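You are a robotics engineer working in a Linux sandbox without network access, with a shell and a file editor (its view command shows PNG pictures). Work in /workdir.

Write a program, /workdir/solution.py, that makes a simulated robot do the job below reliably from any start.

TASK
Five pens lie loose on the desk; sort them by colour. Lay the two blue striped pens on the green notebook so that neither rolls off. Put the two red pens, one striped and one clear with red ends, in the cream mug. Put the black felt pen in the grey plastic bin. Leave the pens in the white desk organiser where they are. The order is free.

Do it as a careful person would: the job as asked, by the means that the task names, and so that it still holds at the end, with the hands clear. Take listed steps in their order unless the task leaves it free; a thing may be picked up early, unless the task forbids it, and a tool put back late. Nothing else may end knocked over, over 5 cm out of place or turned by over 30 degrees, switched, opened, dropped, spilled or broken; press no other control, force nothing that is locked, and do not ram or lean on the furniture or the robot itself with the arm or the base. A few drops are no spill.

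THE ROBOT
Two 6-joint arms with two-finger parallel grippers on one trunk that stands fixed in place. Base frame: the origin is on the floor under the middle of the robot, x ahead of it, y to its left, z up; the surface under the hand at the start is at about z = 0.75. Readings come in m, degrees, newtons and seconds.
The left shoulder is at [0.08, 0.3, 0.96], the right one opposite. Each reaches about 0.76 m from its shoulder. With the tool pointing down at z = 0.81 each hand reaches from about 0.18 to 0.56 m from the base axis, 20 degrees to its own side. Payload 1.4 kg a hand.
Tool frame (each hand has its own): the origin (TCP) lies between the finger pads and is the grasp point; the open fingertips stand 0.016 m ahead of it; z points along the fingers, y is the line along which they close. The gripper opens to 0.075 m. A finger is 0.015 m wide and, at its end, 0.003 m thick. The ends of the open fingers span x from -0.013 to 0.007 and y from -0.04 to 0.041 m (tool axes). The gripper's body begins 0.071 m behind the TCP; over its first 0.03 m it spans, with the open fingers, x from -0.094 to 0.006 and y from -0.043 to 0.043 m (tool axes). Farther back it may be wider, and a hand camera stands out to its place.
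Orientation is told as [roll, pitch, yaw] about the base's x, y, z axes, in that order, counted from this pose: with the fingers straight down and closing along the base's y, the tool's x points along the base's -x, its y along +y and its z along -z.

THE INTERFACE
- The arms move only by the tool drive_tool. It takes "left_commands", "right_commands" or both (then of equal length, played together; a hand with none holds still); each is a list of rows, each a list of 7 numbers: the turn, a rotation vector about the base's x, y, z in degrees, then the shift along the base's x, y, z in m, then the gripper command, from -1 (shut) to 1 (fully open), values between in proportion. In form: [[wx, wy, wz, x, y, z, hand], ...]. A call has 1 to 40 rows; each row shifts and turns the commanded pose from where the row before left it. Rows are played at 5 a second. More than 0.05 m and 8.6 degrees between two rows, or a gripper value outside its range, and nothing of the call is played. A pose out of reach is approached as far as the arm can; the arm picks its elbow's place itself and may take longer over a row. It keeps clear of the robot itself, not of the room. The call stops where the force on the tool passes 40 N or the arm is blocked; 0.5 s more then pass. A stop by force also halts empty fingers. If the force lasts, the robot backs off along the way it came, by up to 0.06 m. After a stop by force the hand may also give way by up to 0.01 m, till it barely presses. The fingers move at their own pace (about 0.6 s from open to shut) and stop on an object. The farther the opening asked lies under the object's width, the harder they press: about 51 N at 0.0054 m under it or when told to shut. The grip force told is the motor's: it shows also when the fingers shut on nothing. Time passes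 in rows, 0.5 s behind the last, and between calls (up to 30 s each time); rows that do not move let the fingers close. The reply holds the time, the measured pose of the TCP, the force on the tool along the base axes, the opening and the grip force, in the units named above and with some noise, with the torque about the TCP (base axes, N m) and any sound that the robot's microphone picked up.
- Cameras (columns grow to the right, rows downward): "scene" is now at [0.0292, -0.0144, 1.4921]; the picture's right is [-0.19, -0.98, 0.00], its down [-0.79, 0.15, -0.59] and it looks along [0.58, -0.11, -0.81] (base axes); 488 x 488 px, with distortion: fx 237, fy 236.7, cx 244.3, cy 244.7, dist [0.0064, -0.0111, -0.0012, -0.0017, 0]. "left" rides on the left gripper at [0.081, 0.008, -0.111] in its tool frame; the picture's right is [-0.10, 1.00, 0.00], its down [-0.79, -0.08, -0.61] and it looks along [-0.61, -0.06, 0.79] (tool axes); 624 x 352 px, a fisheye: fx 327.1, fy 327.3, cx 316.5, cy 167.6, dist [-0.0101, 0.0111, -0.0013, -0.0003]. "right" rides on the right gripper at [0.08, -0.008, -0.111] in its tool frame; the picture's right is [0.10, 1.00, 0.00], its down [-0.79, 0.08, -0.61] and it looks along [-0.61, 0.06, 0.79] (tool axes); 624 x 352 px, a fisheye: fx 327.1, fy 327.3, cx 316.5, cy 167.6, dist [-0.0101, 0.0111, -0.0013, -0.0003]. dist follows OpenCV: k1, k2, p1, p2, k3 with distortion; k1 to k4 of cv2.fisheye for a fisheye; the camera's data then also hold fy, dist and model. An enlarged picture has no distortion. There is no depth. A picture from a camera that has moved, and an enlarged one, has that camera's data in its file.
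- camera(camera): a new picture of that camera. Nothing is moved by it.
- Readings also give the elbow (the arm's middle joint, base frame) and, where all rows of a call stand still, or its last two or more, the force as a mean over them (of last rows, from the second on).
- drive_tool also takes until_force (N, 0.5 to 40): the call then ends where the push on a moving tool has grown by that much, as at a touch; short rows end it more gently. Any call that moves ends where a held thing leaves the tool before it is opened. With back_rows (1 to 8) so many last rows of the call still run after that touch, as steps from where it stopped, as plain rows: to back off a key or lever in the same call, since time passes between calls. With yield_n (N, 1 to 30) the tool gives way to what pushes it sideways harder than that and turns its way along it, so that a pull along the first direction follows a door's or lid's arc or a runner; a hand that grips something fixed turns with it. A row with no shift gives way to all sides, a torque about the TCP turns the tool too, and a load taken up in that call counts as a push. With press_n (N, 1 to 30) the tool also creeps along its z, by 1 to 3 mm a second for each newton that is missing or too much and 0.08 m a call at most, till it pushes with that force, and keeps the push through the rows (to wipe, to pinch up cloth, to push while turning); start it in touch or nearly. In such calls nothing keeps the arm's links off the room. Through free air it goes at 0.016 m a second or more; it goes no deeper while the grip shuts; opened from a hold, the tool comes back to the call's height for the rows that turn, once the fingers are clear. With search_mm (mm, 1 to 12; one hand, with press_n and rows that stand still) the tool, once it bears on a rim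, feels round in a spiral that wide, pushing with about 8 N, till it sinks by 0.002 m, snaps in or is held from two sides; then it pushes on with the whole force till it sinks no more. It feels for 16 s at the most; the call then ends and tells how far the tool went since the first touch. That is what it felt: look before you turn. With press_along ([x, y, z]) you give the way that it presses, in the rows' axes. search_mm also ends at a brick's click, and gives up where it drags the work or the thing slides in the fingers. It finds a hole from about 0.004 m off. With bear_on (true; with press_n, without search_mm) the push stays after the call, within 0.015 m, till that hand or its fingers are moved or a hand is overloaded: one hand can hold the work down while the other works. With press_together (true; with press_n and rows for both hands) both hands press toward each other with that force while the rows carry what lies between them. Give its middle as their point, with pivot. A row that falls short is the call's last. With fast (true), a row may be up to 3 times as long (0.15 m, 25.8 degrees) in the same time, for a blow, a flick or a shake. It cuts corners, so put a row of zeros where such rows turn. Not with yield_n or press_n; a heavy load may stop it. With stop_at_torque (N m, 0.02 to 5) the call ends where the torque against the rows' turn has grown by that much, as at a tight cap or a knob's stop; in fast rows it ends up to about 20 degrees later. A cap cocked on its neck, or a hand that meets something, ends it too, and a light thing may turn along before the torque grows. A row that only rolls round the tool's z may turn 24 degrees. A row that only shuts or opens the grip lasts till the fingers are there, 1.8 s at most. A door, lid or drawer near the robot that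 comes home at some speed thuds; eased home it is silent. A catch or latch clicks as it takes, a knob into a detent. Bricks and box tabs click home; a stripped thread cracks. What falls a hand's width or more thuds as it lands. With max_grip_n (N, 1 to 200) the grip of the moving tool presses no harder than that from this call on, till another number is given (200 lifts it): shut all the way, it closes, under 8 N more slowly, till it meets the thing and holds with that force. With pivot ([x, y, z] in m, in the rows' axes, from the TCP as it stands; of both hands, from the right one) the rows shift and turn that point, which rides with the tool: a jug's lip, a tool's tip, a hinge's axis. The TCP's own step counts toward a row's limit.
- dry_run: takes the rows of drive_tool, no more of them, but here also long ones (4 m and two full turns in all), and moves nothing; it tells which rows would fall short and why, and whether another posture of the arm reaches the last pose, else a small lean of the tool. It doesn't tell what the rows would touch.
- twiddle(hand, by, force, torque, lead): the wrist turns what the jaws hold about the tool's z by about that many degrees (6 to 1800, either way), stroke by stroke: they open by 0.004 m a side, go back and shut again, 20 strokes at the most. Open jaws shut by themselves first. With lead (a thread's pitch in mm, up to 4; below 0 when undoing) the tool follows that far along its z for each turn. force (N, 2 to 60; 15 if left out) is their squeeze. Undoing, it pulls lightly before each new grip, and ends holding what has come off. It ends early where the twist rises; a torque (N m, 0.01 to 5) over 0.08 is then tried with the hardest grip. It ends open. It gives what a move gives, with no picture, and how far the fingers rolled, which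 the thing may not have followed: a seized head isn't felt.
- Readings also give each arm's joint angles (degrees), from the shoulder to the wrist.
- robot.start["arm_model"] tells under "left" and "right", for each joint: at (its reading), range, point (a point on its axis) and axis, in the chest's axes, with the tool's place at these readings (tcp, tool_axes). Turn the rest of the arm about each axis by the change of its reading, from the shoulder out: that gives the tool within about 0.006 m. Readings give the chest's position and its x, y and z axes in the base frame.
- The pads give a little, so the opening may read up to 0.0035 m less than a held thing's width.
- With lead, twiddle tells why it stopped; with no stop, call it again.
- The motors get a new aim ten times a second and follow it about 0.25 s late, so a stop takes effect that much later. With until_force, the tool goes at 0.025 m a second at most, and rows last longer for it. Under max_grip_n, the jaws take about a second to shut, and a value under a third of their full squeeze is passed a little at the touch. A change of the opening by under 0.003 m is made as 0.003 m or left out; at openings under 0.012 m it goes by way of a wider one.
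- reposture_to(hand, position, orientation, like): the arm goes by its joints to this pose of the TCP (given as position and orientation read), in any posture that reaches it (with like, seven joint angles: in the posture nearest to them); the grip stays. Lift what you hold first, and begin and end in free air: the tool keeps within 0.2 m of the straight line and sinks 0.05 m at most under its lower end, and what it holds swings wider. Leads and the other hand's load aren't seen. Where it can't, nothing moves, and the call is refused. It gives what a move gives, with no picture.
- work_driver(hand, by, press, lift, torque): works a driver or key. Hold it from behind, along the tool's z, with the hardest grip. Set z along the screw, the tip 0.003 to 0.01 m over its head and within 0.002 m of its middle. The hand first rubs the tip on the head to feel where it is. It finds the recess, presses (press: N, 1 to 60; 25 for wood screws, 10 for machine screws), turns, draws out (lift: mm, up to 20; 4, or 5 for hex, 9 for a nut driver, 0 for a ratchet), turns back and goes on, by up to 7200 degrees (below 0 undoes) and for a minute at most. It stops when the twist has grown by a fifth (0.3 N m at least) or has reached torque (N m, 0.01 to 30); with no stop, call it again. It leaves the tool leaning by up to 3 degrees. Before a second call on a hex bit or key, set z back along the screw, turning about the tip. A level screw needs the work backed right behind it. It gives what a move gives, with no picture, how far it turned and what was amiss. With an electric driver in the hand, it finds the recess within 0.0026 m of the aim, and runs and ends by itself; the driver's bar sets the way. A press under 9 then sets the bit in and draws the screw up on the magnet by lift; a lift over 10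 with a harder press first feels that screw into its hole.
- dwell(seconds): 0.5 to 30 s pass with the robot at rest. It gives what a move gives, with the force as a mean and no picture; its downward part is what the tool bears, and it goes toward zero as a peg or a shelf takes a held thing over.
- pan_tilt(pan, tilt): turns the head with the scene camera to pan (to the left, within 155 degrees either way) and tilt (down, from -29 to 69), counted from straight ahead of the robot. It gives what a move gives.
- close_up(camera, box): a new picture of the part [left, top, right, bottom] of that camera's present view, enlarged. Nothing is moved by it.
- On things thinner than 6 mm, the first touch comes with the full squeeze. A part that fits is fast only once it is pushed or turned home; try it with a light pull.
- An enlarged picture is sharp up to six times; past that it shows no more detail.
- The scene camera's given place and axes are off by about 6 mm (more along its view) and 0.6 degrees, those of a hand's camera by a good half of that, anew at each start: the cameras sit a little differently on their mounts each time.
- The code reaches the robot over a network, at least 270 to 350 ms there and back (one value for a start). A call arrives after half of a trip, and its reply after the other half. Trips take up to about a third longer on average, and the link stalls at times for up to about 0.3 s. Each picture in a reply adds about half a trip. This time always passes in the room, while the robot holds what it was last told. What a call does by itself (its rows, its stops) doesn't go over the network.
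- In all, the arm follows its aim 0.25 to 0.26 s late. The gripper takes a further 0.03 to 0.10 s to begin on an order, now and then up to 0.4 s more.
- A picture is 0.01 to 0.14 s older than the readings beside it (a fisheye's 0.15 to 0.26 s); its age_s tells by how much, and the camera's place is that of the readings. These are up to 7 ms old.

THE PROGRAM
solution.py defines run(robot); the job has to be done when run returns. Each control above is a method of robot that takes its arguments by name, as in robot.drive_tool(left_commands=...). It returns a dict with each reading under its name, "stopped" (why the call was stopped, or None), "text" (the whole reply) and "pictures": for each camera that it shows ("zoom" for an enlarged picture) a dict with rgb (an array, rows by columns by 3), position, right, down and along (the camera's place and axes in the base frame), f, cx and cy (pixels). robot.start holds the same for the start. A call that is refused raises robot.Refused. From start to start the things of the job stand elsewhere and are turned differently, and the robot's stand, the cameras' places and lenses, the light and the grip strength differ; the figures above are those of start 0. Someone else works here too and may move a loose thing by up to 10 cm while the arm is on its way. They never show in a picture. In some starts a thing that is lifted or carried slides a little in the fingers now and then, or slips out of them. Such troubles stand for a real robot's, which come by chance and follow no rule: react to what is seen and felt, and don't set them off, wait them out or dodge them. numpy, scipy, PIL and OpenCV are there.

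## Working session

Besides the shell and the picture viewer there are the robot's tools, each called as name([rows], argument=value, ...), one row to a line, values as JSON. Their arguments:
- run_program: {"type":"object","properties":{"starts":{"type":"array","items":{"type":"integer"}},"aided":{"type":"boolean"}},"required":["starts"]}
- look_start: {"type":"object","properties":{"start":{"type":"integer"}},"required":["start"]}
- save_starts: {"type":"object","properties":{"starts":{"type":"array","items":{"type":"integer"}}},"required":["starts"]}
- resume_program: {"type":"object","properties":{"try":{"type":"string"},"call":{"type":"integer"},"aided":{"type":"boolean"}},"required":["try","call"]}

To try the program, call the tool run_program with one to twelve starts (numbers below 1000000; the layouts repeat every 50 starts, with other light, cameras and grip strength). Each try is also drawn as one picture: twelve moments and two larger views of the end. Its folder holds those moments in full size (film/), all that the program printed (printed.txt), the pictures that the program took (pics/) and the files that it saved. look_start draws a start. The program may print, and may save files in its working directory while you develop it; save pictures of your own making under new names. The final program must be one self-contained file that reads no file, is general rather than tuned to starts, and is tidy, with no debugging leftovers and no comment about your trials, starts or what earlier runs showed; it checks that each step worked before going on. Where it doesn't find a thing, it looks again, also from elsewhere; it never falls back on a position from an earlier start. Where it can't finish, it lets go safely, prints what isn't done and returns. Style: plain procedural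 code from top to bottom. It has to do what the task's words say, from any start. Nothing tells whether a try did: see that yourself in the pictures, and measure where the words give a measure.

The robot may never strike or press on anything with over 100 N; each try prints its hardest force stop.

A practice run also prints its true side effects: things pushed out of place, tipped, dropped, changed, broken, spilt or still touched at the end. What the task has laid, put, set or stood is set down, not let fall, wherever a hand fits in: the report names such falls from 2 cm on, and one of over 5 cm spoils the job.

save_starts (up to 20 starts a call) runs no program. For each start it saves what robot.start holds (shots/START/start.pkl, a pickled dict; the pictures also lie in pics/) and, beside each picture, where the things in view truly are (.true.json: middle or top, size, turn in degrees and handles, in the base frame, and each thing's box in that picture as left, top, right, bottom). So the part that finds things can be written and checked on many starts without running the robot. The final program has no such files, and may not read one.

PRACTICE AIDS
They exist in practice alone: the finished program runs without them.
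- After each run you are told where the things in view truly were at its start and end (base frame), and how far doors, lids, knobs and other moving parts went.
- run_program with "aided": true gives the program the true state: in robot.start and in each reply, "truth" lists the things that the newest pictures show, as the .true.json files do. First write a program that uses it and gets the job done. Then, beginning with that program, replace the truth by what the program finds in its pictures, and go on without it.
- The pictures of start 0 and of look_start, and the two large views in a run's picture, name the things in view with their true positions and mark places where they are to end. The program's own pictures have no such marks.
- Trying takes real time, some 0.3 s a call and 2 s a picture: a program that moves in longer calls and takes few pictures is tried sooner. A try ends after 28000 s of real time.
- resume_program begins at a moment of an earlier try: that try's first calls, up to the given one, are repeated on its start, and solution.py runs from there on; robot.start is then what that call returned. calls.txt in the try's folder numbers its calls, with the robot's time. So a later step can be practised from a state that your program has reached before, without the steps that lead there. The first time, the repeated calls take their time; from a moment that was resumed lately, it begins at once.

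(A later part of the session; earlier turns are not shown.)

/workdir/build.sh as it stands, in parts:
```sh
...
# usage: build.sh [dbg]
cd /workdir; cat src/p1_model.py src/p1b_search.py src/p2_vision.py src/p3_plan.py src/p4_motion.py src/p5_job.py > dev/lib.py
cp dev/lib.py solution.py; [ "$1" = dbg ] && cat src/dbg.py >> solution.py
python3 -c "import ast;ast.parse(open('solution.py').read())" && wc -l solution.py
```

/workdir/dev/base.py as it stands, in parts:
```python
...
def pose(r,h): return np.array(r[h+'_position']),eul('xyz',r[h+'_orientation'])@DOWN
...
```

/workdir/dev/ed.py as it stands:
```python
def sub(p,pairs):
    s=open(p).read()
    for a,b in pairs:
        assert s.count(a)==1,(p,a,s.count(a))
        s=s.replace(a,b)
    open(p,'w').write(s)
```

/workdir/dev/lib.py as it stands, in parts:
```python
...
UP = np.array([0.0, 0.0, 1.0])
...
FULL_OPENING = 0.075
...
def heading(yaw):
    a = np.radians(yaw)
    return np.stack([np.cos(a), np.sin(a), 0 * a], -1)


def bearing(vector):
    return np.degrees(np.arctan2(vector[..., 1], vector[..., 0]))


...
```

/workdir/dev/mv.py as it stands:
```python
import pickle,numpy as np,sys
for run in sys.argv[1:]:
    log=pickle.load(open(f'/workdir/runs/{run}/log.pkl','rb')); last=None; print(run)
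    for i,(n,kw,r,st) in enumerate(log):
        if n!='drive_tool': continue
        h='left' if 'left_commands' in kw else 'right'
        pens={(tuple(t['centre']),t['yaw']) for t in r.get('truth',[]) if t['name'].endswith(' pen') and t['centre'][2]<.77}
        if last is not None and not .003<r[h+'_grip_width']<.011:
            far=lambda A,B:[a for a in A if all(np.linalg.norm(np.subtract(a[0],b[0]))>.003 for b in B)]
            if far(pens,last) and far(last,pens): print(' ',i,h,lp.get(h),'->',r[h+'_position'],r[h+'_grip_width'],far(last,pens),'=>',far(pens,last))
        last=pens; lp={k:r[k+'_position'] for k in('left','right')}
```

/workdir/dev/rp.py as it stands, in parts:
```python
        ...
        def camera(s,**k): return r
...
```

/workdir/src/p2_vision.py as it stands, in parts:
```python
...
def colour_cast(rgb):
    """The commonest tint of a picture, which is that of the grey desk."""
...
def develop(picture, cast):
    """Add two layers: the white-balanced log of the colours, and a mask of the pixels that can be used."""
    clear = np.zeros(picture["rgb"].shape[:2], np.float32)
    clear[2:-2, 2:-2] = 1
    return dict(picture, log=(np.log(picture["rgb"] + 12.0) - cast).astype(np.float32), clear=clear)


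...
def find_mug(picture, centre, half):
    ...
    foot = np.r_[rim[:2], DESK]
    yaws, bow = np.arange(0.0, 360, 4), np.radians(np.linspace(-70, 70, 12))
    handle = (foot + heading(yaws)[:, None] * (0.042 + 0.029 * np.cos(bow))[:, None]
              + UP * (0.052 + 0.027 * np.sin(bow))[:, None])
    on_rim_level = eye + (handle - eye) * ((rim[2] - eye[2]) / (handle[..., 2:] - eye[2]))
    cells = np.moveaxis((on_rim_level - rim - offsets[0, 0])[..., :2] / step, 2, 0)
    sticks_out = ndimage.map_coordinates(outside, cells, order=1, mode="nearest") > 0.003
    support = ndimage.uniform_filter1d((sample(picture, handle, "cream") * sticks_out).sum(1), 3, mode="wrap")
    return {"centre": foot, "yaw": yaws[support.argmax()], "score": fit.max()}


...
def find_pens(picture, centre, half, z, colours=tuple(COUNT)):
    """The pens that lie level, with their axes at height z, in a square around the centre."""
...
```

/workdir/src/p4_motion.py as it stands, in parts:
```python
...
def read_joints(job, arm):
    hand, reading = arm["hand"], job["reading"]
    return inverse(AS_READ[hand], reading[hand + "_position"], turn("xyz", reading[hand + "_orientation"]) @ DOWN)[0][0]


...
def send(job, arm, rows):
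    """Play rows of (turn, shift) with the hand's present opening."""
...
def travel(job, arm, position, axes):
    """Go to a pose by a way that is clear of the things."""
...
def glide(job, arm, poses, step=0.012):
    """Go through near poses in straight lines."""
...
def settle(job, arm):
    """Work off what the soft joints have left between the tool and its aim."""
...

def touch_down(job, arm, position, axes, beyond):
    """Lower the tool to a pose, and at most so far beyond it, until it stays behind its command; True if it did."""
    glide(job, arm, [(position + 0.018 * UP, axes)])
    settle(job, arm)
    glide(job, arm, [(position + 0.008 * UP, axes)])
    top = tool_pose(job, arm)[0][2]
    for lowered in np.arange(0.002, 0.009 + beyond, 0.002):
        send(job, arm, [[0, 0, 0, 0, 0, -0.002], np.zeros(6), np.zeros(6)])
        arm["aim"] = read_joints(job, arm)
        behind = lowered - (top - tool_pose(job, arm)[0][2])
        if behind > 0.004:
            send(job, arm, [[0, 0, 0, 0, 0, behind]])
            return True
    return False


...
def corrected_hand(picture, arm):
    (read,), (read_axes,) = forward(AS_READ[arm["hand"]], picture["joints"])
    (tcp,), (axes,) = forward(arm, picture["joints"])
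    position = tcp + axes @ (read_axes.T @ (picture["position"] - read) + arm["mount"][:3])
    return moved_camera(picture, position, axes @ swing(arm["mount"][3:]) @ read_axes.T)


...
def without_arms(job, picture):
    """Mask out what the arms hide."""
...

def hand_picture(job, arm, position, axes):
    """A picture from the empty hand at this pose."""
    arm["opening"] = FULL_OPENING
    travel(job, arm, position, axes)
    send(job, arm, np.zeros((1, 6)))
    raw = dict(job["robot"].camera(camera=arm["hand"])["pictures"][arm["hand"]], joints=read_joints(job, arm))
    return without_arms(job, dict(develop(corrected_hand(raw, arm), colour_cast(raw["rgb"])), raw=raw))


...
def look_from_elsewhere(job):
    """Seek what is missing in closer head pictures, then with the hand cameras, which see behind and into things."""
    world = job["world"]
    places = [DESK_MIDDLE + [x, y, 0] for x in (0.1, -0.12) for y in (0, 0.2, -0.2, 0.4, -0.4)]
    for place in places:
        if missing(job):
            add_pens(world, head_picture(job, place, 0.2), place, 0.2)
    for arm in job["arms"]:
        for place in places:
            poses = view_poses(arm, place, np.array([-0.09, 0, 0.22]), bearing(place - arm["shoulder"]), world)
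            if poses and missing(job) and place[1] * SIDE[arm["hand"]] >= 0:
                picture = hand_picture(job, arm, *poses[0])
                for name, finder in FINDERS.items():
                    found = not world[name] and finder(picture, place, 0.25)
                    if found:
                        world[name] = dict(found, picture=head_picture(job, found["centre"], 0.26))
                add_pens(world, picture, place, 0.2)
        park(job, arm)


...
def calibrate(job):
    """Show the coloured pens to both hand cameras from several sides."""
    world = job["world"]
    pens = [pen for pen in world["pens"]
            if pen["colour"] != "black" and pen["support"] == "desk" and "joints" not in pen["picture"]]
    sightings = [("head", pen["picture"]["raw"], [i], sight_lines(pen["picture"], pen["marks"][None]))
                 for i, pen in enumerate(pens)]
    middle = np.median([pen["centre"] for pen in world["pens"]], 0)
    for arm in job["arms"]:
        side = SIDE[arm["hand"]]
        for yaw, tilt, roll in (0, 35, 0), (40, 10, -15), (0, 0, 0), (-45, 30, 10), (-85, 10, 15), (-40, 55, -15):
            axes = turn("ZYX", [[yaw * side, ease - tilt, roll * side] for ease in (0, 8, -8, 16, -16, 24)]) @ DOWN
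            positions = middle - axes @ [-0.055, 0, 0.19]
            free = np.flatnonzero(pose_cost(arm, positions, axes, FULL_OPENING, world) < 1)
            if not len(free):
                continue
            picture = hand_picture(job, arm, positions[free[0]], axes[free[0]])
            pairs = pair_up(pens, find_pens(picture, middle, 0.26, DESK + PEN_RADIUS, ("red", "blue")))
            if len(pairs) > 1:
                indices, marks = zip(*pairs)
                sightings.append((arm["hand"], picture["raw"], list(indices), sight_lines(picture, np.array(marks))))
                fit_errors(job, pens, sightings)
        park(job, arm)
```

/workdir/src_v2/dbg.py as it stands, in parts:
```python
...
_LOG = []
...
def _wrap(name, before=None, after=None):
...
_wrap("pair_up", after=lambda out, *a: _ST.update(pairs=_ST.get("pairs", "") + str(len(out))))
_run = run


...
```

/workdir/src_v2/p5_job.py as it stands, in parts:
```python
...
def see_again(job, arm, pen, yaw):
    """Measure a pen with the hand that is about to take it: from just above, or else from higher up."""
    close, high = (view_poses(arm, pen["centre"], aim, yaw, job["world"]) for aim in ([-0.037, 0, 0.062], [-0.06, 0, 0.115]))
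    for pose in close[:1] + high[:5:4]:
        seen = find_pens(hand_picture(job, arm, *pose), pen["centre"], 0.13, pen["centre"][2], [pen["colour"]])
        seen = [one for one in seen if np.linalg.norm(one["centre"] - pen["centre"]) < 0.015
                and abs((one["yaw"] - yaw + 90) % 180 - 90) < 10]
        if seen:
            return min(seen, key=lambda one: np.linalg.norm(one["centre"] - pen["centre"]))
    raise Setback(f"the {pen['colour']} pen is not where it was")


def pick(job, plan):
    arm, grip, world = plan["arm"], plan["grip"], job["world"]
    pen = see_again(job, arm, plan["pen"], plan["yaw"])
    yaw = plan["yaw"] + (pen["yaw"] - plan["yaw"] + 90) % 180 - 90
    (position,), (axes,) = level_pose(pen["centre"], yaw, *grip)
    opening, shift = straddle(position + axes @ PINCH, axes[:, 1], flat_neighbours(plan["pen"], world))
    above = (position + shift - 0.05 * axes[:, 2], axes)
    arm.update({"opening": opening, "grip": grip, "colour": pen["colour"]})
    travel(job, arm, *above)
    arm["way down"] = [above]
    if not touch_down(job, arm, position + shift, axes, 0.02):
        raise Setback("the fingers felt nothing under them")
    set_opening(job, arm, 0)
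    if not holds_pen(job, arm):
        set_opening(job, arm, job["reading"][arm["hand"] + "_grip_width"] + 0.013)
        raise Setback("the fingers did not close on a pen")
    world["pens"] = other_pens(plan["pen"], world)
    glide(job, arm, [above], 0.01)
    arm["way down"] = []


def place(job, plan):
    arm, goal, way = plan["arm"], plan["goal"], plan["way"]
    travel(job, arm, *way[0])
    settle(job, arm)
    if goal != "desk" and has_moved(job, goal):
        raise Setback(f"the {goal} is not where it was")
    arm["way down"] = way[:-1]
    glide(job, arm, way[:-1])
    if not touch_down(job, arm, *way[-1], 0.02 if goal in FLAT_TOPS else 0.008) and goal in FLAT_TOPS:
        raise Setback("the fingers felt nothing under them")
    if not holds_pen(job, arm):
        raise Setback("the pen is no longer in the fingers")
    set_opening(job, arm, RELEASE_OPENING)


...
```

```bash
cd /workdir; python3 dev/mv.py 011_start57 011_start62 011_start63 009_start3 009_start7 009_start12 010_start1 2>&1 | cut -c1-260 | tail -40; cat runs/011_start63/dbg.txt | cut -c1-250
```

```text
011_start57
  71 right [0.4116, -0.0805, 0.8181] -> [0.4156, -0.0812, 0.7894] 0.0338 [((0.417, -0.03, 0.754), -90.0)] => [((0.452, -0.068, 0.754), -90.0)]
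  78 right [0.4152, -0.0823, 0.7747] -> [0.4154, -0.0817, 0.7764] 0.0 [((0.452, -0.068, 0.754), -90.0), ((0.417, -0.09, 0.754), -90.0)] => [((0.452, -0.074, 0.754), 90.0), ((0.417, -0.087, 0.754), -90.0)]
  79 right [0.4154, -0.0817, 0.7764] -> [0.414, -0.0829, 0.7749] 0.013 [((0.417, -0.087, 0.754), -90.0)] => [((0.417, -0.083, 0.754), -90.0)]
  324 right [0.4407, -0.0643, 0.7709] -> [0.4405, -0.0642, 0.7708] 0.0143 [((0.452, -0.074, 0.754), 90.0), ((0.417, -0.084, 0.754), -90.0)] => [((0.451, -0.067, 0.754), 90.0), ((0.417, -0.075, 0.754), -89.0)]
011_start62
  99 right [0.4401, -0.3012, 0.7784] -> [0.433, -0.3003, 0.806] 0.0199 [((0.444, -0.303, 0.767), -175.0)] => [((0.437, -0.303, 0.767), -176.0)]
011_start63
  195 left [0.2351, 0.5256, 0.9521] -> [0.2779, 0.0827, 0.8182] 0.0751 [((0.317, 0.09, 0.754), -90.0)] => [((0.367, 0.117, 0.754), -90.0)]
009_start3
  80 right [0.3074, -0.0784, 0.8785] -> [0.3572, -0.0793, 0.8216] 0.0342 [((0.367, -0.09, 0.754), -90.0)] => [((0.383, -0.157, 0.754), -91.0)]
  390 right [0.6675, -0.044, 0.7916] -> [0.6675, -0.0443, 0.7914] 0.0197 [((0.63, -0.059, 0.761), -77.0)] => [((0.63, -0.06, 0.758), -78.0)]
009_start7
  77 right [0.3591, -0.0863, 0.8731] -> [0.4101, -0.0835, 0.8178] 0.0343 [((0.417, -0.09, 0.754), -90.0)] => [((0.409, -0.12, 0.754), -90.0)]
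  90 right [0.4145, -0.0847, 0.7672] -> [0.4135, -0.0936, 0.7675] 0.0338 [((0.409, -0.12, 0.754), -90.0)] => [((0.408, -0.132, 0.754), -89.0)]
009_start12
Traceback (most recent call last):
  File "/workdir/dev/mv.py", line 3, in <module>
    log=pickle.load(open(f'/workdir/runs/{run}/log.pkl','rb')); last=None; print(run)
                    ~~~~^^^^^^^^^^^^^^^^^^^^^^^^^^^^^^^^^^^^^
FileNotFoundError: [Errno 2] No such file or directory: '/workdir/runs/010_start1/log.pkl'
[16] survey t=9  not [  4. -12.] y179 0.98 mug [9. 1.] y0 0.76 bin [ 7. -4.] y-1 0.72 blu/d(321,-94,-0,0.5) blu/d(321,-33,0,0.5) bla/d(321,28,-0,0.8) red/d(321,89,-0,0.8) red/d(322,150,-0,0.6)
[54] cal 014233024233 ([-0.0, -0.7, 0.8, 0.9, -0.7, 2.3], [7.0, 1.0, -1.0]) ([0.1, -0.6, 1.2, -0.9, -0.5, -0.9], [2.0, 0.0, 0.0])
[61] survey t=110  not [-2. -5.] y179 0.95 mug [-1. -1.] y0 0.74 bin [-2. -1.] y-1 0.80 blu/d(315,-90,-0,0.5) blu/d(314,-30,0,0.5) bla/d(314,30,-0,0.8) red/d(315,90,-0,0.7) red/d(315,150,-0,0.5)
[61] plan blue notebook right 0 [ 0.    -0.001] cost 6 com [ 0.334 -0.385  0.767] [-14.  29. 119.  33.   1.  26.]
[78]    picked sees [-0.8  0.6] views 1 touch True 1 err [ 4.  0. -0.] tool [-4.  0.  0.] tilt 89/89 z 0.794 foot 0.788 w 0.0071
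[83]    moved? False weight 94/121 ratio 0.94
[94]    release touch True 3 err [ 3.  0. -3.] tool [-3. -1.  3.] tilt 90/90 z 0.767 foot 0.763 w 0.0071
[105] survey t=187  not [-2. -5.] y179 0.95 mug [ 0. -1.] y0 0.74 bin [-2. -1.] y-1 0.79 blu/d(314,-30,0,0.5) red/d(315,90,-0,0.7) bla/d(314,30,-0,0.8) red/d(315,150,-0,0.5) blu/n(333,-387,11,0.6)
[105] plan blue notebook right 0 [0.    0.007] cost 6 com [ 0.344 -0.429  0.767] [-21.  33. 112.  35.   1.  32.]
[124]    picked sees [-0.5  0.3] views 1 touch True 1 err [ 0.  0. -1.] tool [-0.  0.  1.] tilt 89/89 z 0.792 foot 0.785 w 0.0071
[128]    moved? False weight 104/119 ratio 0.93
[139]    release touch True 3 err [-1. -2. -3.] tool [ 2. -1.  3.] tilt 90/90 z 0.767 foot 0.763 w 0.0071
[150] survey t=268  not [-2. -5.] y179 0.95 mug [ 0. -1.] y0 0.74 bin [-2. -1.] y-1 0.79 red/d(315,90,-0,0.7) red/d(315,150,-0,0.5) bla/d(314,30,-0,0.8) blu/n(334,-387,11,0.6) blu/n(341,-433,10,0.5)
[150] plan red mug left 0 [-0.038  0.382] cost 5 com [0.5   0.253 0.828] [ 14.  36. 107.  14. -76. -70.]
[166]    picked sees [-0.8 -0.6] views 1 touch True 1 err [ 3.  0. -1.] tool [-3.  0.  1.] tilt 89/89 z 0.794 foot 0.788 w 0.0071
[170]    moved? False weight 81/86 ratio 1.00
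[183]    release touch True -3 err [1. 1. 4.] tool [-3.  1. -2.] tilt 167/12 z 0.829 foot 0.757 w 0.0071
[194] survey t=379  not [-2. -5.] y180 0.95 mug [-1. -1.] y4 0.67 bin [-2. -1.] y-1 0.79 red/d(315,90,-0,0.7) bla/d(314,30,-0,0.8) blu/n(333,-387,11,0.6) blu/n(341,-433,10,0.5)
[194] plan red mug left 0 [-0.038  0.475] cost 5 com [0.501 0.254 0.828] [ 11.  28. 136. -52. -57. -21.]
[203] Setback: the red pen is not where it was
[217] survey t=437  not [-2. -5.] y179 0.95 mug [-1. -1.] y4 0.68 bin [-2. -1.] y-1 0.79 red/d(365,118,0,0.7) bla/d(314,30,-0,0.8) blu/n(333,-387,11,0.6) blu/n(341,-433,10,0.5)
[217] !! not arrived
[217] plan red mug left 0 [-0.038  0.352] cost 5 com [0.502 0.261 0.828] [-22.  27. 137. -54.  54.  16.]
[233]    picked sees [-0.8 -1.5] views 1 touch True 1 err [ 3.  0. -2.] tool [-3.  0.  2.] tilt 88/88 z 0.792 foot 0.785 w 0.0068
[237]    moved? False weight 14/81 ratio 1.02
[251]    release touch True -2 err [1. 2. 3.] tool [-4.  1.  2.] tilt 167/12 z 0.829 foot 0.757 w 0.0068
[264] survey t=537  not [-2. -5.] y179 0.95 mug [-1. -1.] y4 0.46 bin [-2. -1.] y-1 0.79 bla/d(314,30,-0,0.8) blu/n(333,-387,11,0.6) blu/n(341,-433,10,0.5)
[264] plan black bin right 0 [-0.058 38.037] cost 13 com [ 0.647 -0.035  0.773] [ 23.  78.  34.  16.  -4. -10.]
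[281]    picked sees [-0.2  0.9] views 1 touch True 5 err [ 3. -2. -4.] tool [ 1. -1.  5.] tilt 89/89 z 0.779 foot 0.773 w 0.0068
[284]    moved? False weight 162/176 ratio 0.98
[298]    release touch False 3 err [-2. -4. -3.] tool [ 4. -4. -0.] tilt 101/76 z 0.772 foot 0.754 w 0.0068
[310] survey t=657  not [-2. -5.] y179 0.95 mug [ 0. -1.] y4 0.46 bin [-2. -1.] y-1 0.79 blu/n(334,-387,11,0.6) blu/n(341,-433,10,0.5)
[310] All five pens are sorted.
```

```bash
cd /workdir; python3 - <<'E'
import sys; sys.path.insert(0,'dev')
from ed import sub
sub('src/p2_vision.py',[
('''    return {"centre": foot, "yaw": yaws[support.argmax()], "score": fit.max()}
''','''    support += heading(yaws) @ heading(bearing(eye - foot))  # a handle that doesn't show is taken to be in the way
    return {"centre": foot, "yaw": yaws[support.argmax()], "score": fit.max()}
''')])
sub('src/p4_motion.py',[
('''def hand_picture(job, arm, position, axes):
    """A picture from the empty hand at this pose."""
    arm["opening"] = FULL_OPENING
    travel(job, arm, position, axes)
    send(job, arm, np.zeros((1, 6)))
    raw = dict(job["robot"].camera(camera=arm["hand"])["pictures"][arm["hand"]], joints=read_joints(job, arm))
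    return without_arms(job, dict(develop(corrected_hand(raw, arm), colour_cast(raw["rgb"])), raw=raw))
''','''def hand_picture(job, arm):
    """A picture from the hand, once it has come to rest."""
    send(job, arm, np.zeros((1, 6)))
    raw = dict(job["robot"].camera(camera=arm["hand"])["pictures"][arm["hand"]], joints=read_joints(job, arm))
    return without_arms(job, dict(develop(corrected_hand(raw, arm), colour_cast(raw["rgb"])), raw=raw))


def picture_from(job, arm, position, axes):
    """A picture from the empty hand at this pose."""
    arm["opening"] = FULL_OPENING
    travel(job, arm, position, axes)
    return hand_picture(job, arm)
'''),
('picture = hand_picture(job, arm, *poses[0])','picture = picture_from(job, arm, *poses[0])'),
('picture = hand_picture(job, arm, positions[free[0]], axes[free[0]])','picture = picture_from(job, arm, positions[free[0]], axes[free[0]])'),
('''def touch_down(job, arm, position, axes, beyond):
    """Lower the tool to a pose, and at most so far beyond it, until it stays behind its command; True if it did."""
    glide(job, arm, [(position + 0.018 * UP, axes)])
    settle(job, arm)
''','''def hover(job, arm, position, axes):
    """Bring the tool to rest just above a pose."""
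    glide(job, arm, [(position + 0.018 * UP, axes)])
    settle(job, arm)


def touch_down(job, arm, position, axes, beyond):
    """Lower the tool to a pose, and at most so far beyond it, until it stays behind its command; True if it did."""
''')])
sub('src/p5_job.py',[
('find_pens(hand_picture(job, arm, *pose),','find_pens(picture_from(job, arm, *pose),'),
('''    if not touch_down(job, arm, position + shift, axes, 0.02):
''','''    hover(job, arm, position + shift, axes)
    hand_picture(job, arm)
    if not touch_down(job, arm, position + shift, axes, 0.02):
'''),
('''    glide(job, arm, way[:-1])
''','''    glide(job, arm, way[:-1])
    hover(job, arm, *way[-1])
''')])
sub('src/dbg.py',[('_run = run\n','''_wrap("see_again", after=lambda out, job, arm, pen, yaw: _LOG[-1][3].update(seen=out, pen={k: v for k, v in pen.items() if k != "picture"}))
_run = run
''')])
E
bash build.sh dbg
```

```text
1383 solution.py
```

run_program(starts=[101,111,106,167,57,52,54,55], aided=true)

```text
start 101: the program ran to its end; ended at 703 s after 374 calls; force stops 0; side effects: none; picture: runs/015_start101/film.png
truly, at the start (base frame, m): clear gel pen middle [0.317, 0.15, 0.754], turned -90.0 degrees; mug middle [0.542, 0.259, 0.797], turned -52.0 degrees; striped ballpoint pen middle [0.317, 0.09, 0.754], turned -90.0 degrees; felt pen middle [0.317, 0.03, 0.754], turned -90.0 degrees; parts bin middle [0.54, 0.038, 0.812], turned 175.0 degrees; striped ballpoint pen middle [0.317, -0.03, 0.754], turned -90.0 degrees; notebook middle [0.331, -0.323, 0.756], turned -165.0 degrees; striped ballpoint pen middle [0.317, -0.09, 0.754], turned -90.0 degrees; new sealing strip middle [0.5, -0.3, 0.754], turned -90.0 degrees; new sealing strip length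 middle [0.5, -0.258, 0.753], turned to 0.0 degrees (shut 0.0, open 50.0); new sealing strip length middle [0.5, -0.342, 0.753], turned to 0.0 degrees (shut 0.0, open 50.0); new sealing strip length middle [0.5, -0.216, 0.753], turned to -0.0 degrees (shut 0.0, open 50.0); new sealing strip length middle [0.5, -0.384, 0.753], turned to -0.0 degrees (shut 0.0, open 50.0); new sealing strip length middle [0.5, -0.174, 0.753], turned to -0.0 degrees (shut 0.0, open 50.0); new sealing strip length middle [0.5, -0.426, 0.753], turned to -0.0 degrees (shut 0.0, open 50.0); steel screw dish middle [0.562, -0.215, 0.76], turned -90.0 degrees
truly, at the end (base frame, m): clear gel pen middle [0.546, 0.254, 0.826], turned -131.0 degrees; mug middle [0.542, 0.259, 0.797], turned -52.0 degrees; striped ballpoint pen middle [0.542, 0.268, 0.819], turned -97.0 degrees; parts bin middle [0.54, 0.038, 0.813], turned 175.0 degrees; striped ballpoint pen middle [0.357, -0.309, 0.767], turned -156.0 degrees; notebook middle [0.331, -0.323, 0.756], turned -165.0 degrees; striped ballpoint pen middle [0.313, -0.33, 0.767], turned -155.0 degrees; new sealing strip length middle [0.5, -0.426, 0.753], turned to -0.0 degrees (shut 0.0, open 50.0); new foam gasket middle [0.502, -0.63, 0.753], turned -90.0 degrees; new sealing strip length middle [0.5, -0.384, 0.753], turned to -0.0 degrees (shut 0.0, open 50.0); new sealing strip length middle [0.5, -0.342, 0.753], turned to 0.0 degrees (shut 0.0, open 50.0); new sealing strip middle [0.5, -0.3, 0.754], turned -90.0 degrees; round mouse mat middle [0.567, 0.618, 0.751], turned -90.0 degrees; pink mouse middle [0.579, 0.655, 0.769], turned -8.0 degrees; pink mouse left button middle [0.57, 0.689, 0.774], slid to -0.0 (shut 0.0, open 0.001);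 new sealing strip length middle [0.5, -0.258, 0.753], turned to 0.0 degrees (shut 0.0, open 50.0)
truly, parts that move: new sealing strip length turns from 0 (shut) to 50 (open) degrees: 0 at the start, 0 to 0 on the way, 0 at the end; new sealing strip length turns from 0 (shut) to 50 (open) degrees: 0 at the start, 0 to 0 on the way, 0 at the end; new sealing strip length turns from 0 (shut) to 50 (open) degrees: -0 at the start, -0 to -0 on the way, -0 at the end; new sealing strip length turns from 0 (shut) to 50 (open) degrees: -0 at the start, -0 to -0 on the way, -0 at the end; new sealing strip length turns from 0 (shut) to 50 (open) degrees: -0 at the start, -0 to -0 on the way, -0 at the end; new sealing strip length turns from 0 (shut) to 50 (open) degrees: -0 at the start, -0 to -0 on the way, -0 at the end; pink mouse rear side button slides from 0 (shut) to 1 (open) mm: -0 at the start, -0 to -0 on the way, -0 at the end; pink mouse front side button slides from 0 (shut) to 1 (open) mm: -0 at the start, -0 to -0 on the way, -0 at the end
Not done: a red pen was not found

start 111: the program ran to its end; ended at 593 s after 287 calls; force stops 0; side effects: none; picture: runs/015_start111/film.png
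truly, at the start (base frame, m): clear gel pen middle [0.367, 0.15, 0.754], turned -90.0 degrees; mug middle [0.56, 0.22, 0.797], turned -142.0 degrees; striped ballpoint pen middle [0.367, 0.09, 0.754], turned -90.0 degrees; felt pen middle [0.367, 0.03, 0.754], turned -90.0 degrees; parts bin middle [0.651, -0.02, 0.812], turned -70.0 degrees; striped ballpoint pen middle [0.367, -0.03, 0.754], turned -90.0 degrees; notebook middle [0.35, -0.366, 0.756], turned 0.0 degrees; striped ballpoint pen middle [0.367, -0.09, 0.754], turned -90.0 degrees; new sealing strip middle [0.55, -0.3, 0.754], turned -90.0 degrees; new sealing strip length middle [0.55, -0.342, 0.753], turned to 0.0 degrees (shut 0.0, open 50.0); new sealing strip length middle [0.55, -0.258, 0.753], turned to 0.0 degrees (shut 0.0, open 50.0); new sealing strip length middle [0.55, -0.384, 0.753], turned to -0.0 degrees (shut 0.0, open 50.0); new sealing strip length middle [0.55, -0.216, 0.753], turned to -0.0 degrees (shut 0.0, open 50.0); new sealing strip length middle [0.55, -0.426, 0.753], turned to -0.0 degrees (shut 0.0, open 50.0); new sealing strip length middle [0.55, -0.174, 0.753], turned to -0.0 degrees (shut 0.0, open 50.0); steel screw dish middle [0.612, -0.215, 0.76], turned -90.0 degrees
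truly, at the end (base frame, m): clear gel pen middle [0.595, 0.231, 0.825], turned -98.0 degrees; mug middle [0.56, 0.22, 0.797], turned -142.0 degrees; striped ballpoint pen middle [0.578, 0.219, 0.819], turned -128.0 degrees; felt pen middle [0.625, -0.025, 0.758], turned -69.0 degrees; parts bin middle [0.651, -0.02, 0.813], turned -70.0 degrees; striped ballpoint pen middle [0.378, -0.368, 0.767], turned 170.0 degrees; notebook middle [0.35, -0.366, 0.756], turned 0.0 degrees; striped ballpoint pen middle [0.335, -0.367, 0.767], turned 170.0 degrees; new sealing strip length middle [0.55, -0.426, 0.753], turned to -0.0 degrees (shut 0.0, open 50.0); new foam gasket middle [0.552, -0.63, 0.753], turned -90.0 degrees; new sealing strip length middle [0.55, -0.384, 0.753], turned to -0.0 degrees (shut 0.0, open 50.0); new sealing strip length middle [0.55, -0.342, 0.753], turned to 0.0 degrees (shut 0.0, open 50.0); new sealing strip middle [0.55, -0.3, 0.754], turned -90.0 degrees; round mouse mat middle [0.617, 0.618, 0.751], turned -90.0 degrees
truly, parts that move: new sealing strip length turns from 0 (shut) to 50 (open) degrees: 0 at the start, 0 to 0 on the way, 0 at the end; new sealing strip length turns from 0 (shut) to 50 (open) degrees: 0 at the start, 0 to 0 on the way, 0 at the end; new sealing strip length turns from 0 (shut) to 50 (open) degrees: -0 at the start, -0 to -0 on the way, -0 at the end; new sealing strip length turns from 0 (shut) to 50 (open) degrees: -0 at the start, -0 to -0 on the way, -0 at the end; new sealing strip length turns from 0 (shut) to 50 (open) degrees: -0 at the start, -0 to -0 on the way, -0 at the end; new sealing strip length turns from 0 (shut) to 50 (open) degrees: -0 at the start, -0 to -0 on the way, -0 at the end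; pink mouse front side button slides from 0 (shut) to 1 (open) mm: -0 at the start, -0 to -0 on the way, -0 at the end; pink mouse rear side button slides from 0 (shut) to 1 (open) mm: -0 at the start, -0 to -0 on the way, -0 at the end
All five pens are sorted.

start 106: the program ran to its end; ended at 1035 s after 516 calls; force stops 0; side effects: none; picture: runs/015_start106/film.png
truly, at the start (base frame, m): clear gel pen middle [0.367, 0.15, 0.754], turned -90.0 degrees; mug middle [0.54, 0.328, 0.797], turned -41.0 degrees; striped ballpoint pen middle [0.367, 0.09, 0.754], turned -90.0 degrees; felt pen middle [0.367, 0.03, 0.754], turned -90.0 degrees; parts bin middle [0.563, 0.022, 0.812], turned 173.0 degrees; striped ballpoint pen middle [0.367, -0.03, 0.754], turned -90.0 degrees; notebook middle [0.38, -0.278, 0.756], turned -118.0 degrees; striped ballpoint pen middle [0.367, -0.09, 0.754], turned -90.0 degrees; new sealing strip middle [0.55, -0.3, 0.754], turned -90.0 degrees; new sealing strip length middle [0.55, -0.342, 0.753], turned to 0.0 degrees (shut 0.0, open 50.0); new sealing strip length middle [0.55, -0.258, 0.753], turned to 0.0 degrees (shut 0.0, open 50.0); new sealing strip length middle [0.55, -0.384, 0.753], turned to -0.0 degrees (shut 0.0, open 50.0); new sealing strip length middle [0.55, -0.216, 0.753], turned to -0.0 degrees (shut 0.0, open 50.0); new sealing strip length middle [0.55, -0.426, 0.753], turned to -0.0 degrees (shut 0.0, open 50.0); steel screw dish middle [0.612, -0.215, 0.76], turned -90.0 degrees; power lead connector middle [0.66, -0.32, 0.755], turned 0.0 degrees
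truly, at the end (base frame, m): mug middle [0.539, 0.329, 0.797], turned -40.0 degrees; striped ballpoint pen middle [0.508, 0.339, 0.819], turned 162.0 degrees; parts bin middle [0.562, 0.022, 0.813], turned 173.0 degrees; striped ballpoint pen middle [0.362, -0.299, 0.767], turned -132.0 degrees; notebook middle [0.38, -0.278, 0.756], turned -118.0 degrees; striped ballpoint pen middle [0.378, -0.256, 0.767], turned -133.0 degrees; new sealing strip length middle [0.55, -0.426, 0.753], turned to -0.0 degrees (shut 0.0, open 50.0); new foam gasket middle [0.552, -0.63, 0.753], turned -90.0 degrees; new sealing strip length middle [0.55, -0.384, 0.753], turned to -0.0 degrees (shut 0.0, open 50.0); new sealing strip length middle [0.55, -0.342, 0.753], turned to 0.0 degrees (shut 0.0, open 50.0); new sealing strip middle [0.55, -0.3, 0.754], turned -90.0 degrees; round mouse mat middle [0.617, 0.618, 0.751], turned -90.0 degrees; new sealing strip length middle [0.55, -0.258, 0.753], turned to 0.0 degrees (shut 0.0, open 50.0)
truly, parts that move: new sealing strip length turns from 0 (shut) to 50 (open) degrees: 0 at the start, 0 to 0 on the way, 0 at the end; new sealing strip length turns from 0 (shut) to 50 (open) degrees: 0 at the start, 0 to 0 on the way, 0 at the end; new sealing strip length turns from 0 (shut) to 50 (open) degrees: -0 at the start, -0 to -0 on the way, -0 at the end; new sealing strip length turns from 0 (shut) to 50 (open) degrees: -0 at the start, -0 to -0 on the way, -0 at the end; new sealing strip length turns from 0 (shut) to 50 (open) degrees: -0 at the start, -0 to -0 on the way, -0 at the end; new sealing strip length turns from 0 (shut) to 50 (open) degrees: -0 at the start, -0 to -0 on the way, -0 at the end; pink mouse left button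 slides from 0 (shut) to 1 (open) mm: -0 at the start, -0 to -0 on the way, -0 at the end; pink mouse rear side button slides from 0 (shut) to 1 (open) mm: -0 at the start, -0 to -0 on the way, -0 at the end
Setback: the fingers did not close on a pen
Setback: the fingers did not close on a pen
Not done: a red pen was not found

start 167: the program ran to its end; ended at 618 s after 303 calls; force stops 0; side effects: none; picture: runs/015_start167/film.png
truly, at the start (base frame, m): clear gel pen middle [0.367, 0.2, 0.754], turned -90.0 degrees; mug middle [0.597, 0.332, 0.797], turned 132.0 degrees; striped ballpoint pen middle [0.367, 0.14, 0.754], turned -90.0 degrees; felt pen middle [0.367, 0.08, 0.754], turned -90.0 degrees; parts bin middle [0.571, 0.072, 0.812], turned -90.0 degrees; striped ballpoint pen middle [0.367, 0.02, 0.754], turned -90.0 degrees; notebook middle [0.385, -0.304, 0.756], turned 55.0 degrees; striped ballpoint pen middle [0.367, -0.04, 0.754], turned -90.0 degrees; new sealing strip length middle [0.55, -0.292, 0.753], turned to 0.0 degrees (shut 0.0, open 50.0); new sealing strip length middle [0.55, -0.334, 0.753], turned to -0.0 degrees (shut 0.0, open 50.0); new sealing strip middle [0.55, -0.25, 0.754], turned -90.0 degrees; new sealing strip length middle [0.55, -0.376, 0.753], turned to -0.0 degrees (shut 0.0, open 50.0); new sealing strip length middle [0.55, -0.208, 0.753], turned to 0.0 degrees (shut 0.0, open 50.0); new sealing strip length middle [0.55, -0.166, 0.753], turned to -0.0 degrees (shut 0.0, open 50.0); new sealing strip length middle [0.55, -0.124, 0.753], turned to -0.0 degrees (shut 0.0, open 50.0); steel screw dish middle [0.612, -0.165, 0.76], turned -90.0 degrees
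truly, at the end (base frame, m): clear gel pen middle [0.62, 0.313, 0.817], turned -23.0 degrees; mug middle [0.597, 0.332, 0.797], turned 132.0 degrees; striped ballpoint pen middle [0.608, 0.307, 0.817], turned 26.0 degrees; felt pen middle [0.548, 0.068, 0.758], turned -92.0 degrees; parts bin middle [0.571, 0.072, 0.812], turned -91.0 degrees; striped ballpoint pen middle [0.383, -0.315, 0.767], turned -125.0 degrees; notebook middle [0.384, -0.306, 0.756], turned 55.0 degrees; striped ballpoint pen middle [0.41, -0.282, 0.767], turned -124.0 degrees; new foam gasket middle [0.552, -0.58, 0.753], turned -90.0 degrees; new sealing strip length middle [0.55, -0.376, 0.753], turned to -0.0 degrees (shut 0.0, open 50.0); new sealing strip length middle [0.55, -0.334, 0.753], turned to -0.0 degrees (shut 0.0, open 50.0); new sealing strip length middle [0.55, -0.292, 0.753], turned to 0.0 degrees (shut 0.0, open 50.0); round mouse mat middle [0.617, 0.668, 0.751], turned -90.0 degrees
truly, parts that move: new sealing strip length turns from 0 (shut) to 50 (open) degrees: 0 at the start, 0 to 0 on the way, 0 at the end; new sealing strip length turns from 0 (shut) to 50 (open) degrees: -0 at the start, -0 to -0 on the way, -0 at the end; new sealing strip length turns from 0 (shut) to 50 (open) degrees: -0 at the start, -0 to -0 on the way, -0 at the end; new sealing strip length turns from 0 (shut) to 50 (open) degrees: 0 at the start, 0 to 0 on the way, 0 at the end; new sealing strip length turns from 0 (shut) to 50 (open) degrees: -0 at the start, -0 to -0 on the way, -0 at the end; new sealing strip length turns from 0 (shut) to 50 (open) degrees: -0 at the start, -0 to -0 on the way, -0 at the end; pink mouse rear side button slides from 0 (shut) to 1 (open) mm: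 -0 at the start, -0 to -0 on the way, -0 at the end; rubber sealing strip length turns from 0 (shut) to 50 (open) degrees: 0 at the start, 0 to 0 on the way, 0 at the end
Setback: the fingers did not close on a pen
All five pens are sorted.

start 57: the program ran to its end; ended at 485 s after 260 calls; force stops 0; side effects: pen is still touched; picture: runs/015_start57/film.png
truly, at the start (base frame, m): clear gel pen middle [0.417, 0.15, 0.754], turned -90.0 degrees; mug middle [0.685, 0.247, 0.797], turned -90.0 degrees; striped ballpoint pen middle [0.417, 0.09, 0.754], turned -90.0 degrees; felt pen middle [0.417, 0.03, 0.754], turned -90.0 degrees; parts bin middle [0.649, -0.033, 0.812], turned 105.0 degrees; striped ballpoint pen middle [0.417, -0.03, 0.754], turned -90.0 degrees; notebook middle [0.406, -0.249, 0.756], turned 7.0 degrees; striped ballpoint pen middle [0.417, -0.09, 0.754], turned -90.0 degrees; new sealing strip middle [0.6, -0.3, 0.754], turned -90.0 degrees; new sealing strip length middle [0.6, -0.258, 0.753], turned to 0.0 degrees (shut 0.0, open 50.0); new sealing strip length middle [0.6, -0.342, 0.753], turned to 0.0 degrees (shut 0.0, open 50.0); new sealing strip length middle [0.6, -0.216, 0.753], turned to -0.0 degrees (shut 0.0, open 50.0); new sealing strip length middle [0.6, -0.384, 0.753], turned to -0.0 degrees (shut 0.0, open 50.0); new sealing strip length middle [0.6, -0.174, 0.753], turned to -0.0 degrees (shut 0.0, open 50.0); new sealing strip length middle [0.6, -0.426, 0.753], turned to -0.0 degrees (shut 0.0, open 50.0); steel screw dish middle [0.662, -0.215, 0.76], turned -90.0 degrees
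truly, at the end (base frame, m): clear gel pen middle [0.698, 0.262, 0.82], turned -109.0 degrees; mug middle [0.685, 0.247, 0.797], turned -90.0 degrees; striped ballpoint pen middle [0.621, 0.263, 1.065], turned -115.0 degrees; felt pen middle [0.417, 0.03, 0.754], turned -90.0 degrees; parts bin middle [0.649, -0.033, 0.812], turned 105.0 degrees; striped ballpoint pen middle [0.39, -0.252, 0.767], turned 172.0 degrees; notebook middle [0.406, -0.249, 0.756], turned 7.0 degrees; striped ballpoint pen middle [0.435, -0.245, 0.767], turned -5.0 degrees; rubber sealing strip middle [0.854, 0.317, 0.829], turned -82.0 degrees; rubber sealing strip length middle [0.86, 0.275, 0.829], turned to 0.2 degrees (shut 0.0, open 50.0); rubber sealing strip length middle [0.849, 0.358, 0.829], turned to 0.2 degrees (shut 0.0, open 50.0); rubber sealing strip length middle [0.865, 0.233, 0.829], turned to 0.0 degrees (shut 0.0, open 50.0); scrap of tape middle [0.687, 0.368, 0.751], turned -70.0 degrees; rubber sealing strip length middle [0.843, 0.4, 0.829], turned to 0.0 degrees (shut 0.0, open 50.0); rubber sealing strip length middle [0.871, 0.192, 0.829], turned to -0.0 degrees (shut 0.0, open 50.0); upper foam gasket middle [0.854, 0.317, 0.809], turned -82.0 degrees
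truly, parts that move: new sealing strip length turns from 0 (shut) to 50 (open) degrees: 0 at the start, 0 to 0 on the way, 0 at the end; new sealing strip length turns from 0 (shut) to 50 (open) degrees: 0 at the start, 0 to 0 on the way, 0 at the end; new sealing strip length turns from 0 (shut) to 50 (open) degrees: -0 at the start, -0 to -0 on the way, -0 at the end; new sealing strip length turns from 0 (shut) to 50 (open) degrees: -0 at the start, -0 to -0 on the way, -0 at the end; new sealing strip length turns from 0 (shut) to 50 (open) degrees: -0 at the start, -0 to -0 on the way, -0 at the end; new sealing strip length turns from 0 (shut) to 50 (open) degrees: -0 at the start, -0 to -0 on the way, -0 at the end; rubber sealing strip length turns from 0 (shut) to 50 (open) degrees: -0 at the start, -0 to -0 on the way, -0 at the end; rubber sealing strip length turns from 0 (shut) to 50 (open) degrees: 0 at the start, 0 to 0 on the way, 0 at the end
Setback: the fingers did not close on a pen
Setback: something holds the left hand back
Stopped: the left hand can't get clear
Not done: a black pen still lies on the desk; a red pen was not found

start 52: the program ran to its end; ended at 654 s after 304 calls; force stops 0; side effects: none; picture: runs/015_start52/film.png
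truly, at the start (base frame, m): clear gel pen middle [0.317, 0.15, 0.754], turned -90.0 degrees; mug middle [0.551, 0.275, 0.797], turned 157.0 degrees; striped ballpoint pen middle [0.317, 0.09, 0.754], turned -90.0 degrees; felt pen middle [0.317, 0.03, 0.754], turned -90.0 degrees; parts bin middle [0.531, -0.037, 0.812], turned 180.0 degrees; striped ballpoint pen middle [0.317, -0.03, 0.754], turned -90.0 degrees; notebook middle [0.338, -0.355, 0.756], turned 88.0 degrees; striped ballpoint pen middle [0.317, -0.09, 0.754], turned -90.0 degrees; new sealing strip middle [0.5, -0.3, 0.754], turned -90.0 degrees; new sealing strip length middle [0.5, -0.342, 0.753], turned to 0.0 degrees (shut 0.0, open 50.0); new sealing strip length middle [0.5, -0.258, 0.753], turned to 0.0 degrees (shut 0.0, open 50.0); new sealing strip length middle [0.5, -0.384, 0.753], turned to -0.0 degrees (shut 0.0, open 50.0); new sealing strip length middle [0.5, -0.216, 0.753], turned to -0.0 degrees (shut 0.0, open 50.0); new sealing strip length middle [0.5, -0.426, 0.753], turned to -0.0 degrees (shut 0.0, open 50.0); new sealing strip length middle [0.5, -0.174, 0.753], turned to -0.0 degrees (shut 0.0, open 50.0); steel screw dish middle [0.562, -0.215, 0.76], turned -90.0 degrees
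truly, at the end (base frame, m): clear gel pen middle [0.593, 0.261, 0.829], turned -124.0 degrees; mug middle [0.551, 0.275, 0.797], turned 157.0 degrees; striped ballpoint pen middle [0.577, 0.262, 0.819], turned -105.0 degrees; felt pen middle [0.531, -0.016, 0.758], turned -175.0 degrees; parts bin middle [0.53, -0.037, 0.813], turned 180.0 degrees; striped ballpoint pen middle [0.335, -0.378, 0.767], turned -103.0 degrees; notebook middle [0.338, -0.355, 0.756], turned 88.0 degrees; striped ballpoint pen middle [0.338, -0.334, 0.767], turned -103.0 degrees; new sealing strip length middle [0.5, -0.426, 0.753], turned to -0.0 degrees (shut 0.0, open 50.0); new foam gasket middle [0.502, -0.63, 0.753], turned -90.0 degrees; new sealing strip length middle [0.5, -0.384, 0.753], turned to -0.0 degrees (shut 0.0, open 50.0); new sealing strip length middle [0.5, -0.342, 0.753], turned to 0.0 degrees (shut 0.0, open 50.0); round mouse mat middle [0.567, 0.618, 0.751], turned -90.0 degrees; new sealing strip middle [0.5, -0.3, 0.754], turned -90.0 degrees; pink mouse middle [0.579, 0.655, 0.769], turned -8.0 degrees; pink mouse left button middle [0.57, 0.689, 0.774], slid to -0.0 (shut 0.0, open 0.001)
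truly, parts that move: new sealing strip length turns from 0 (shut) to 50 (open) degrees: 0 at the start, 0 to 0 on the way, 0 at the end; new sealing strip length turns from 0 (shut) to 50 (open) degrees: 0 at the start, 0 to 0 on the way, 0 at the end; new sealing strip length turns from 0 (shut) to 50 (open) degrees: -0 at the start, -0 to -0 on the way, -0 at the end; new sealing strip length turns from 0 (shut) to 50 (open) degrees: -0 at the start, -0 to -0 on the way, -0 at the end; new sealing strip length turns from 0 (shut) to 50 (open) degrees: -0 at the start, -0 to -0 on the way, -0 at the end; new sealing strip length turns from 0 (shut) to 50 (open) degrees: -0 at the start, -0 to -0 on the way, -0 at the end; pink mouse rear side button slides from 0 (shut) to 1 (open) mm: -0 at the start, -0 to -0 on the way, -0 at the end; pink mouse left button slides from 0 (shut) to 1 (open) mm: -0 at the start, -0 to -0 on the way, -0 at the end
Setback: stopped in row 8 (left hand): the held thing left the tool; the commanded pose is now the measured one
All five pens are sorted.

start 54: the program ran to its end; ended at 596 s after 286 calls; force stops 0; side effects: none; picture: runs/015_start54/film.png
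truly, at the start (base frame, m): clear gel pen middle [0.317, 0.15, 0.754], turned -90.0 degrees; mug middle [0.555, 0.213, 0.797], turned -5.0 degrees; striped ballpoint pen middle [0.317, 0.09, 0.754], turned -90.0 degrees; felt pen middle [0.317, 0.03, 0.754], turned -90.0 degrees; parts bin middle [0.595, 0.001, 0.812], turned 67.0 degrees; striped ballpoint pen middle [0.317, -0.03, 0.754], turned -90.0 degrees; notebook middle [0.33, -0.209, 0.756], turned -96.0 degrees; striped ballpoint pen middle [0.317, -0.09, 0.754], turned -90.0 degrees; new sealing strip middle [0.5, -0.3, 0.754], turned -90.0 degrees; new sealing strip length middle [0.5, -0.342, 0.753], turned to 0.0 degrees (shut 0.0, open 50.0); new sealing strip length middle [0.5, -0.258, 0.753], turned to 0.0 degrees (shut 0.0, open 50.0); new sealing strip length middle [0.5, -0.384, 0.753], turned to -0.0 degrees (shut 0.0, open 50.0); new sealing strip length middle [0.5, -0.216, 0.753], turned to -0.0 degrees (shut 0.0, open 50.0); new sealing strip length middle [0.5, -0.426, 0.753], turned to -0.0 degrees (shut 0.0, open 50.0); new sealing strip length middle [0.5, -0.174, 0.753], turned to -0.0 degrees (shut 0.0, open 50.0); steel screw dish middle [0.562, -0.215, 0.76], turned -90.0 degrees
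truly, at the end (base frame, m): clear gel pen middle [0.544, 0.225, 0.819], turned -91.0 degrees; mug middle [0.555, 0.213, 0.797], turned -5.0 degrees; striped ballpoint pen middle [0.538, 0.218, 0.829], turned -75.0 degrees; felt pen middle [0.606, -0.012, 0.758], turned -131.0 degrees; parts bin middle [0.595, 0.001, 0.813], turned 66.0 degrees; striped ballpoint pen middle [0.332, -0.235, 0.767], turned -83.0 degrees; notebook middle [0.329, -0.207, 0.756], turned -96.0 degrees; striped ballpoint pen middle [0.334, -0.188, 0.767], turned -83.0 degrees; new sealing strip length middle [0.5, -0.426, 0.753], turned to -0.0 degrees (shut 0.0, open 50.0); new foam gasket middle [0.502, -0.63, 0.753], turned -90.0 degrees; new sealing strip length middle [0.5, -0.384, 0.753], turned to -0.0 degrees (shut 0.0, open 50.0); new sealing strip length middle [0.5, -0.342, 0.753], turned to 0.0 degrees (shut 0.0, open 50.0); round mouse mat middle [0.567, 0.618, 0.751], turned -90.0 degrees; new sealing strip middle [0.5, -0.3, 0.754], turned -90.0 degrees; pink mouse middle [0.579, 0.655, 0.769], turned -8.0 degrees; pink mouse left button middle [0.57, 0.689, 0.774], slid to -0.0 (shut 0.0, open 0.001)
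truly, parts that move: new sealing strip length turns from 0 (shut) to 50 (open) degrees: 0 at the start, 0 to 0 on the way, 0 at the end; new sealing strip length turns from 0 (shut) to 50 (open) degrees: 0 at the start, 0 to 0 on the way, 0 at the end; new sealing strip length turns from 0 (shut) to 50 (open) degrees: -0 at the start, -0 to -0 on the way, -0 at the end; new sealing strip length turns from 0 (shut) to 50 (open) degrees: -0 at the start, -0 to -0 on the way, -0 at the end; new sealing strip length turns from 0 (shut) to 50 (open) degrees: -0 at the start, -0 to -0 on the way, -0 at the end; new sealing strip length turns from 0 (shut) to 50 (open) degrees: -0 at the start, -0 to -0 on the way, -0 at the end; pink mouse left button slides from 0 (shut) to 1 (open) mm: -0 at the start, -0 to -0 on the way, -0 at the end; pink mouse rear side button slides from 0 (shut) to 1 (open) mm: -0 at the start, -0 to -0 on the way, -0 at the end
All five pens are sorted.

start 55: the program ran to its end; ended at 969 s after 398 calls; force stops 0; side effects: none; picture: runs/015_start55/film.png
truly, at the start (base frame, m): clear gel pen middle [0.367, 0.15, 0.754], turned -90.0 degrees; mug middle [0.549, 0.226, 0.797], turned 61.0 degrees; striped ballpoint pen middle [0.367, 0.09, 0.754], turned -90.0 degrees; felt pen middle [0.367, 0.03, 0.754], turned -90.0 degrees; parts bin middle [0.6, 0.03, 0.812], turned -90.0 degrees; striped ballpoint pen middle [0.367, -0.03, 0.754], turned -90.0 degrees; notebook middle [0.4, -0.232, 0.756], turned -111.0 degrees; striped ballpoint pen middle [0.367, -0.09, 0.754], turned -90.0 degrees; new sealing strip middle [0.55, -0.3, 0.754], turned -90.0 degrees; new sealing strip length middle [0.55, -0.342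, 0.753], turned to 0.0 degrees (shut 0.0, open 50.0); new sealing strip length middle [0.55, -0.258, 0.753], turned to 0.0 degrees (shut 0.0, open 50.0); new sealing strip length middle [0.55, -0.384, 0.753], turned to -0.0 degrees (shut 0.0, open 50.0); new sealing strip length middle [0.55, -0.216, 0.753], turned to -0.0 degrees (shut 0.0, open 50.0); new sealing strip length middle [0.55, -0.426, 0.753], turned to -0.0 degrees (shut 0.0, open 50.0); new sealing strip length middle [0.55, -0.174, 0.753], turned to -0.0 degrees (shut 0.0, open 50.0); steel screw dish middle [0.612, -0.215, 0.76], turned -90.0 degrees
truly, at the end (base frame, m): clear gel pen middle [0.367, 0.15, 0.754], turned -90.0 degrees; mug middle [0.549, 0.226, 0.797], turned 61.0 degrees; striped ballpoint pen middle [0.367, 0.09, 0.754], turned -90.0 degrees; felt pen middle [0.575, 0.022, 0.758], turned -92.0 degrees; parts bin middle [0.6, 0.03, 0.813], turned -90.0 degrees; striped ballpoint pen middle [0.384, -0.255, 0.767], turned -122.0 degrees; notebook middle [0.401, -0.231, 0.756], turned -111.0 degrees; striped ballpoint pen middle [0.403, -0.213, 0.767], turned -122.0 degrees; new sealing strip length middle [0.55, -0.426, 0.753], turned to -0.0 degrees (shut 0.0, open 50.0); new foam gasket middle [0.552, -0.63, 0.753], turned -90.0 degrees; new sealing strip length middle [0.55, -0.384, 0.753], turned to -0.0 degrees (shut 0.0, open 50.0); new sealing strip length middle [0.55, -0.342, 0.753], turned to 0.0 degrees (shut 0.0, open 50.0); new sealing strip middle [0.55, -0.3, 0.754], turned -90.0 degrees; round mouse mat middle [0.617, 0.618, 0.751], turned -90.0 degrees; pink mouse middle [0.629, 0.655, 0.769], turned -8.0 degrees
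truly, parts that move: new sealing strip length turns from 0 (shut) to 50 (open) degrees: 0 at the start, 0 to 0 on the way, 0 at the end; new sealing strip length turns from 0 (shut) to 50 (open) degrees: 0 at the start, 0 to 0 on the way, 0 at the end; new sealing strip length turns from 0 (shut) to 50 (open) degrees: -0 at the start, -0 to -0 on the way, -0 at the end; new sealing strip length turns from 0 (shut) to 50 (open) degrees: -0 at the start, -0 to -0 on the way, -0 at the end; new sealing strip length turns from 0 (shut) to 50 (open) degrees: -0 at the start, -0 to -0 on the way, -0 at the end; new sealing strip length turns from 0 (shut) to 50 (open) degrees: -0 at the start, -0 to -0 on the way, -0 at the end; pink mouse rear side button slides from 0 (shut) to 1 (open) mm: -0 at the start, -0 to -0 on the way, -0 at the end; pink mouse front side button slides from 0 (shut) to 1 (open) mm: -0 at the start, -0 to -0 on the way, -0 at the end
Setback: the red pen is not where it was
Setback: the red pen is not where it was
Setback: the red pen is not where it was
Setback: the red pen is not where it was
Setback: the red pen is not where it was
Setback: the red pen is not where it was
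Setback: the red pen is not where it was
Setback: the red pen is not where it was
Setback: the red pen is not where it was
Setback: the red pen is not where it was
Setback: the red pen is not where it was
Setback: the red pen is not where it was
Setback: the red pen is not where it was
Setback: the red pen is not where it was
Not done: a red pen still lies on the desk; a red pen still lies on the desk
```

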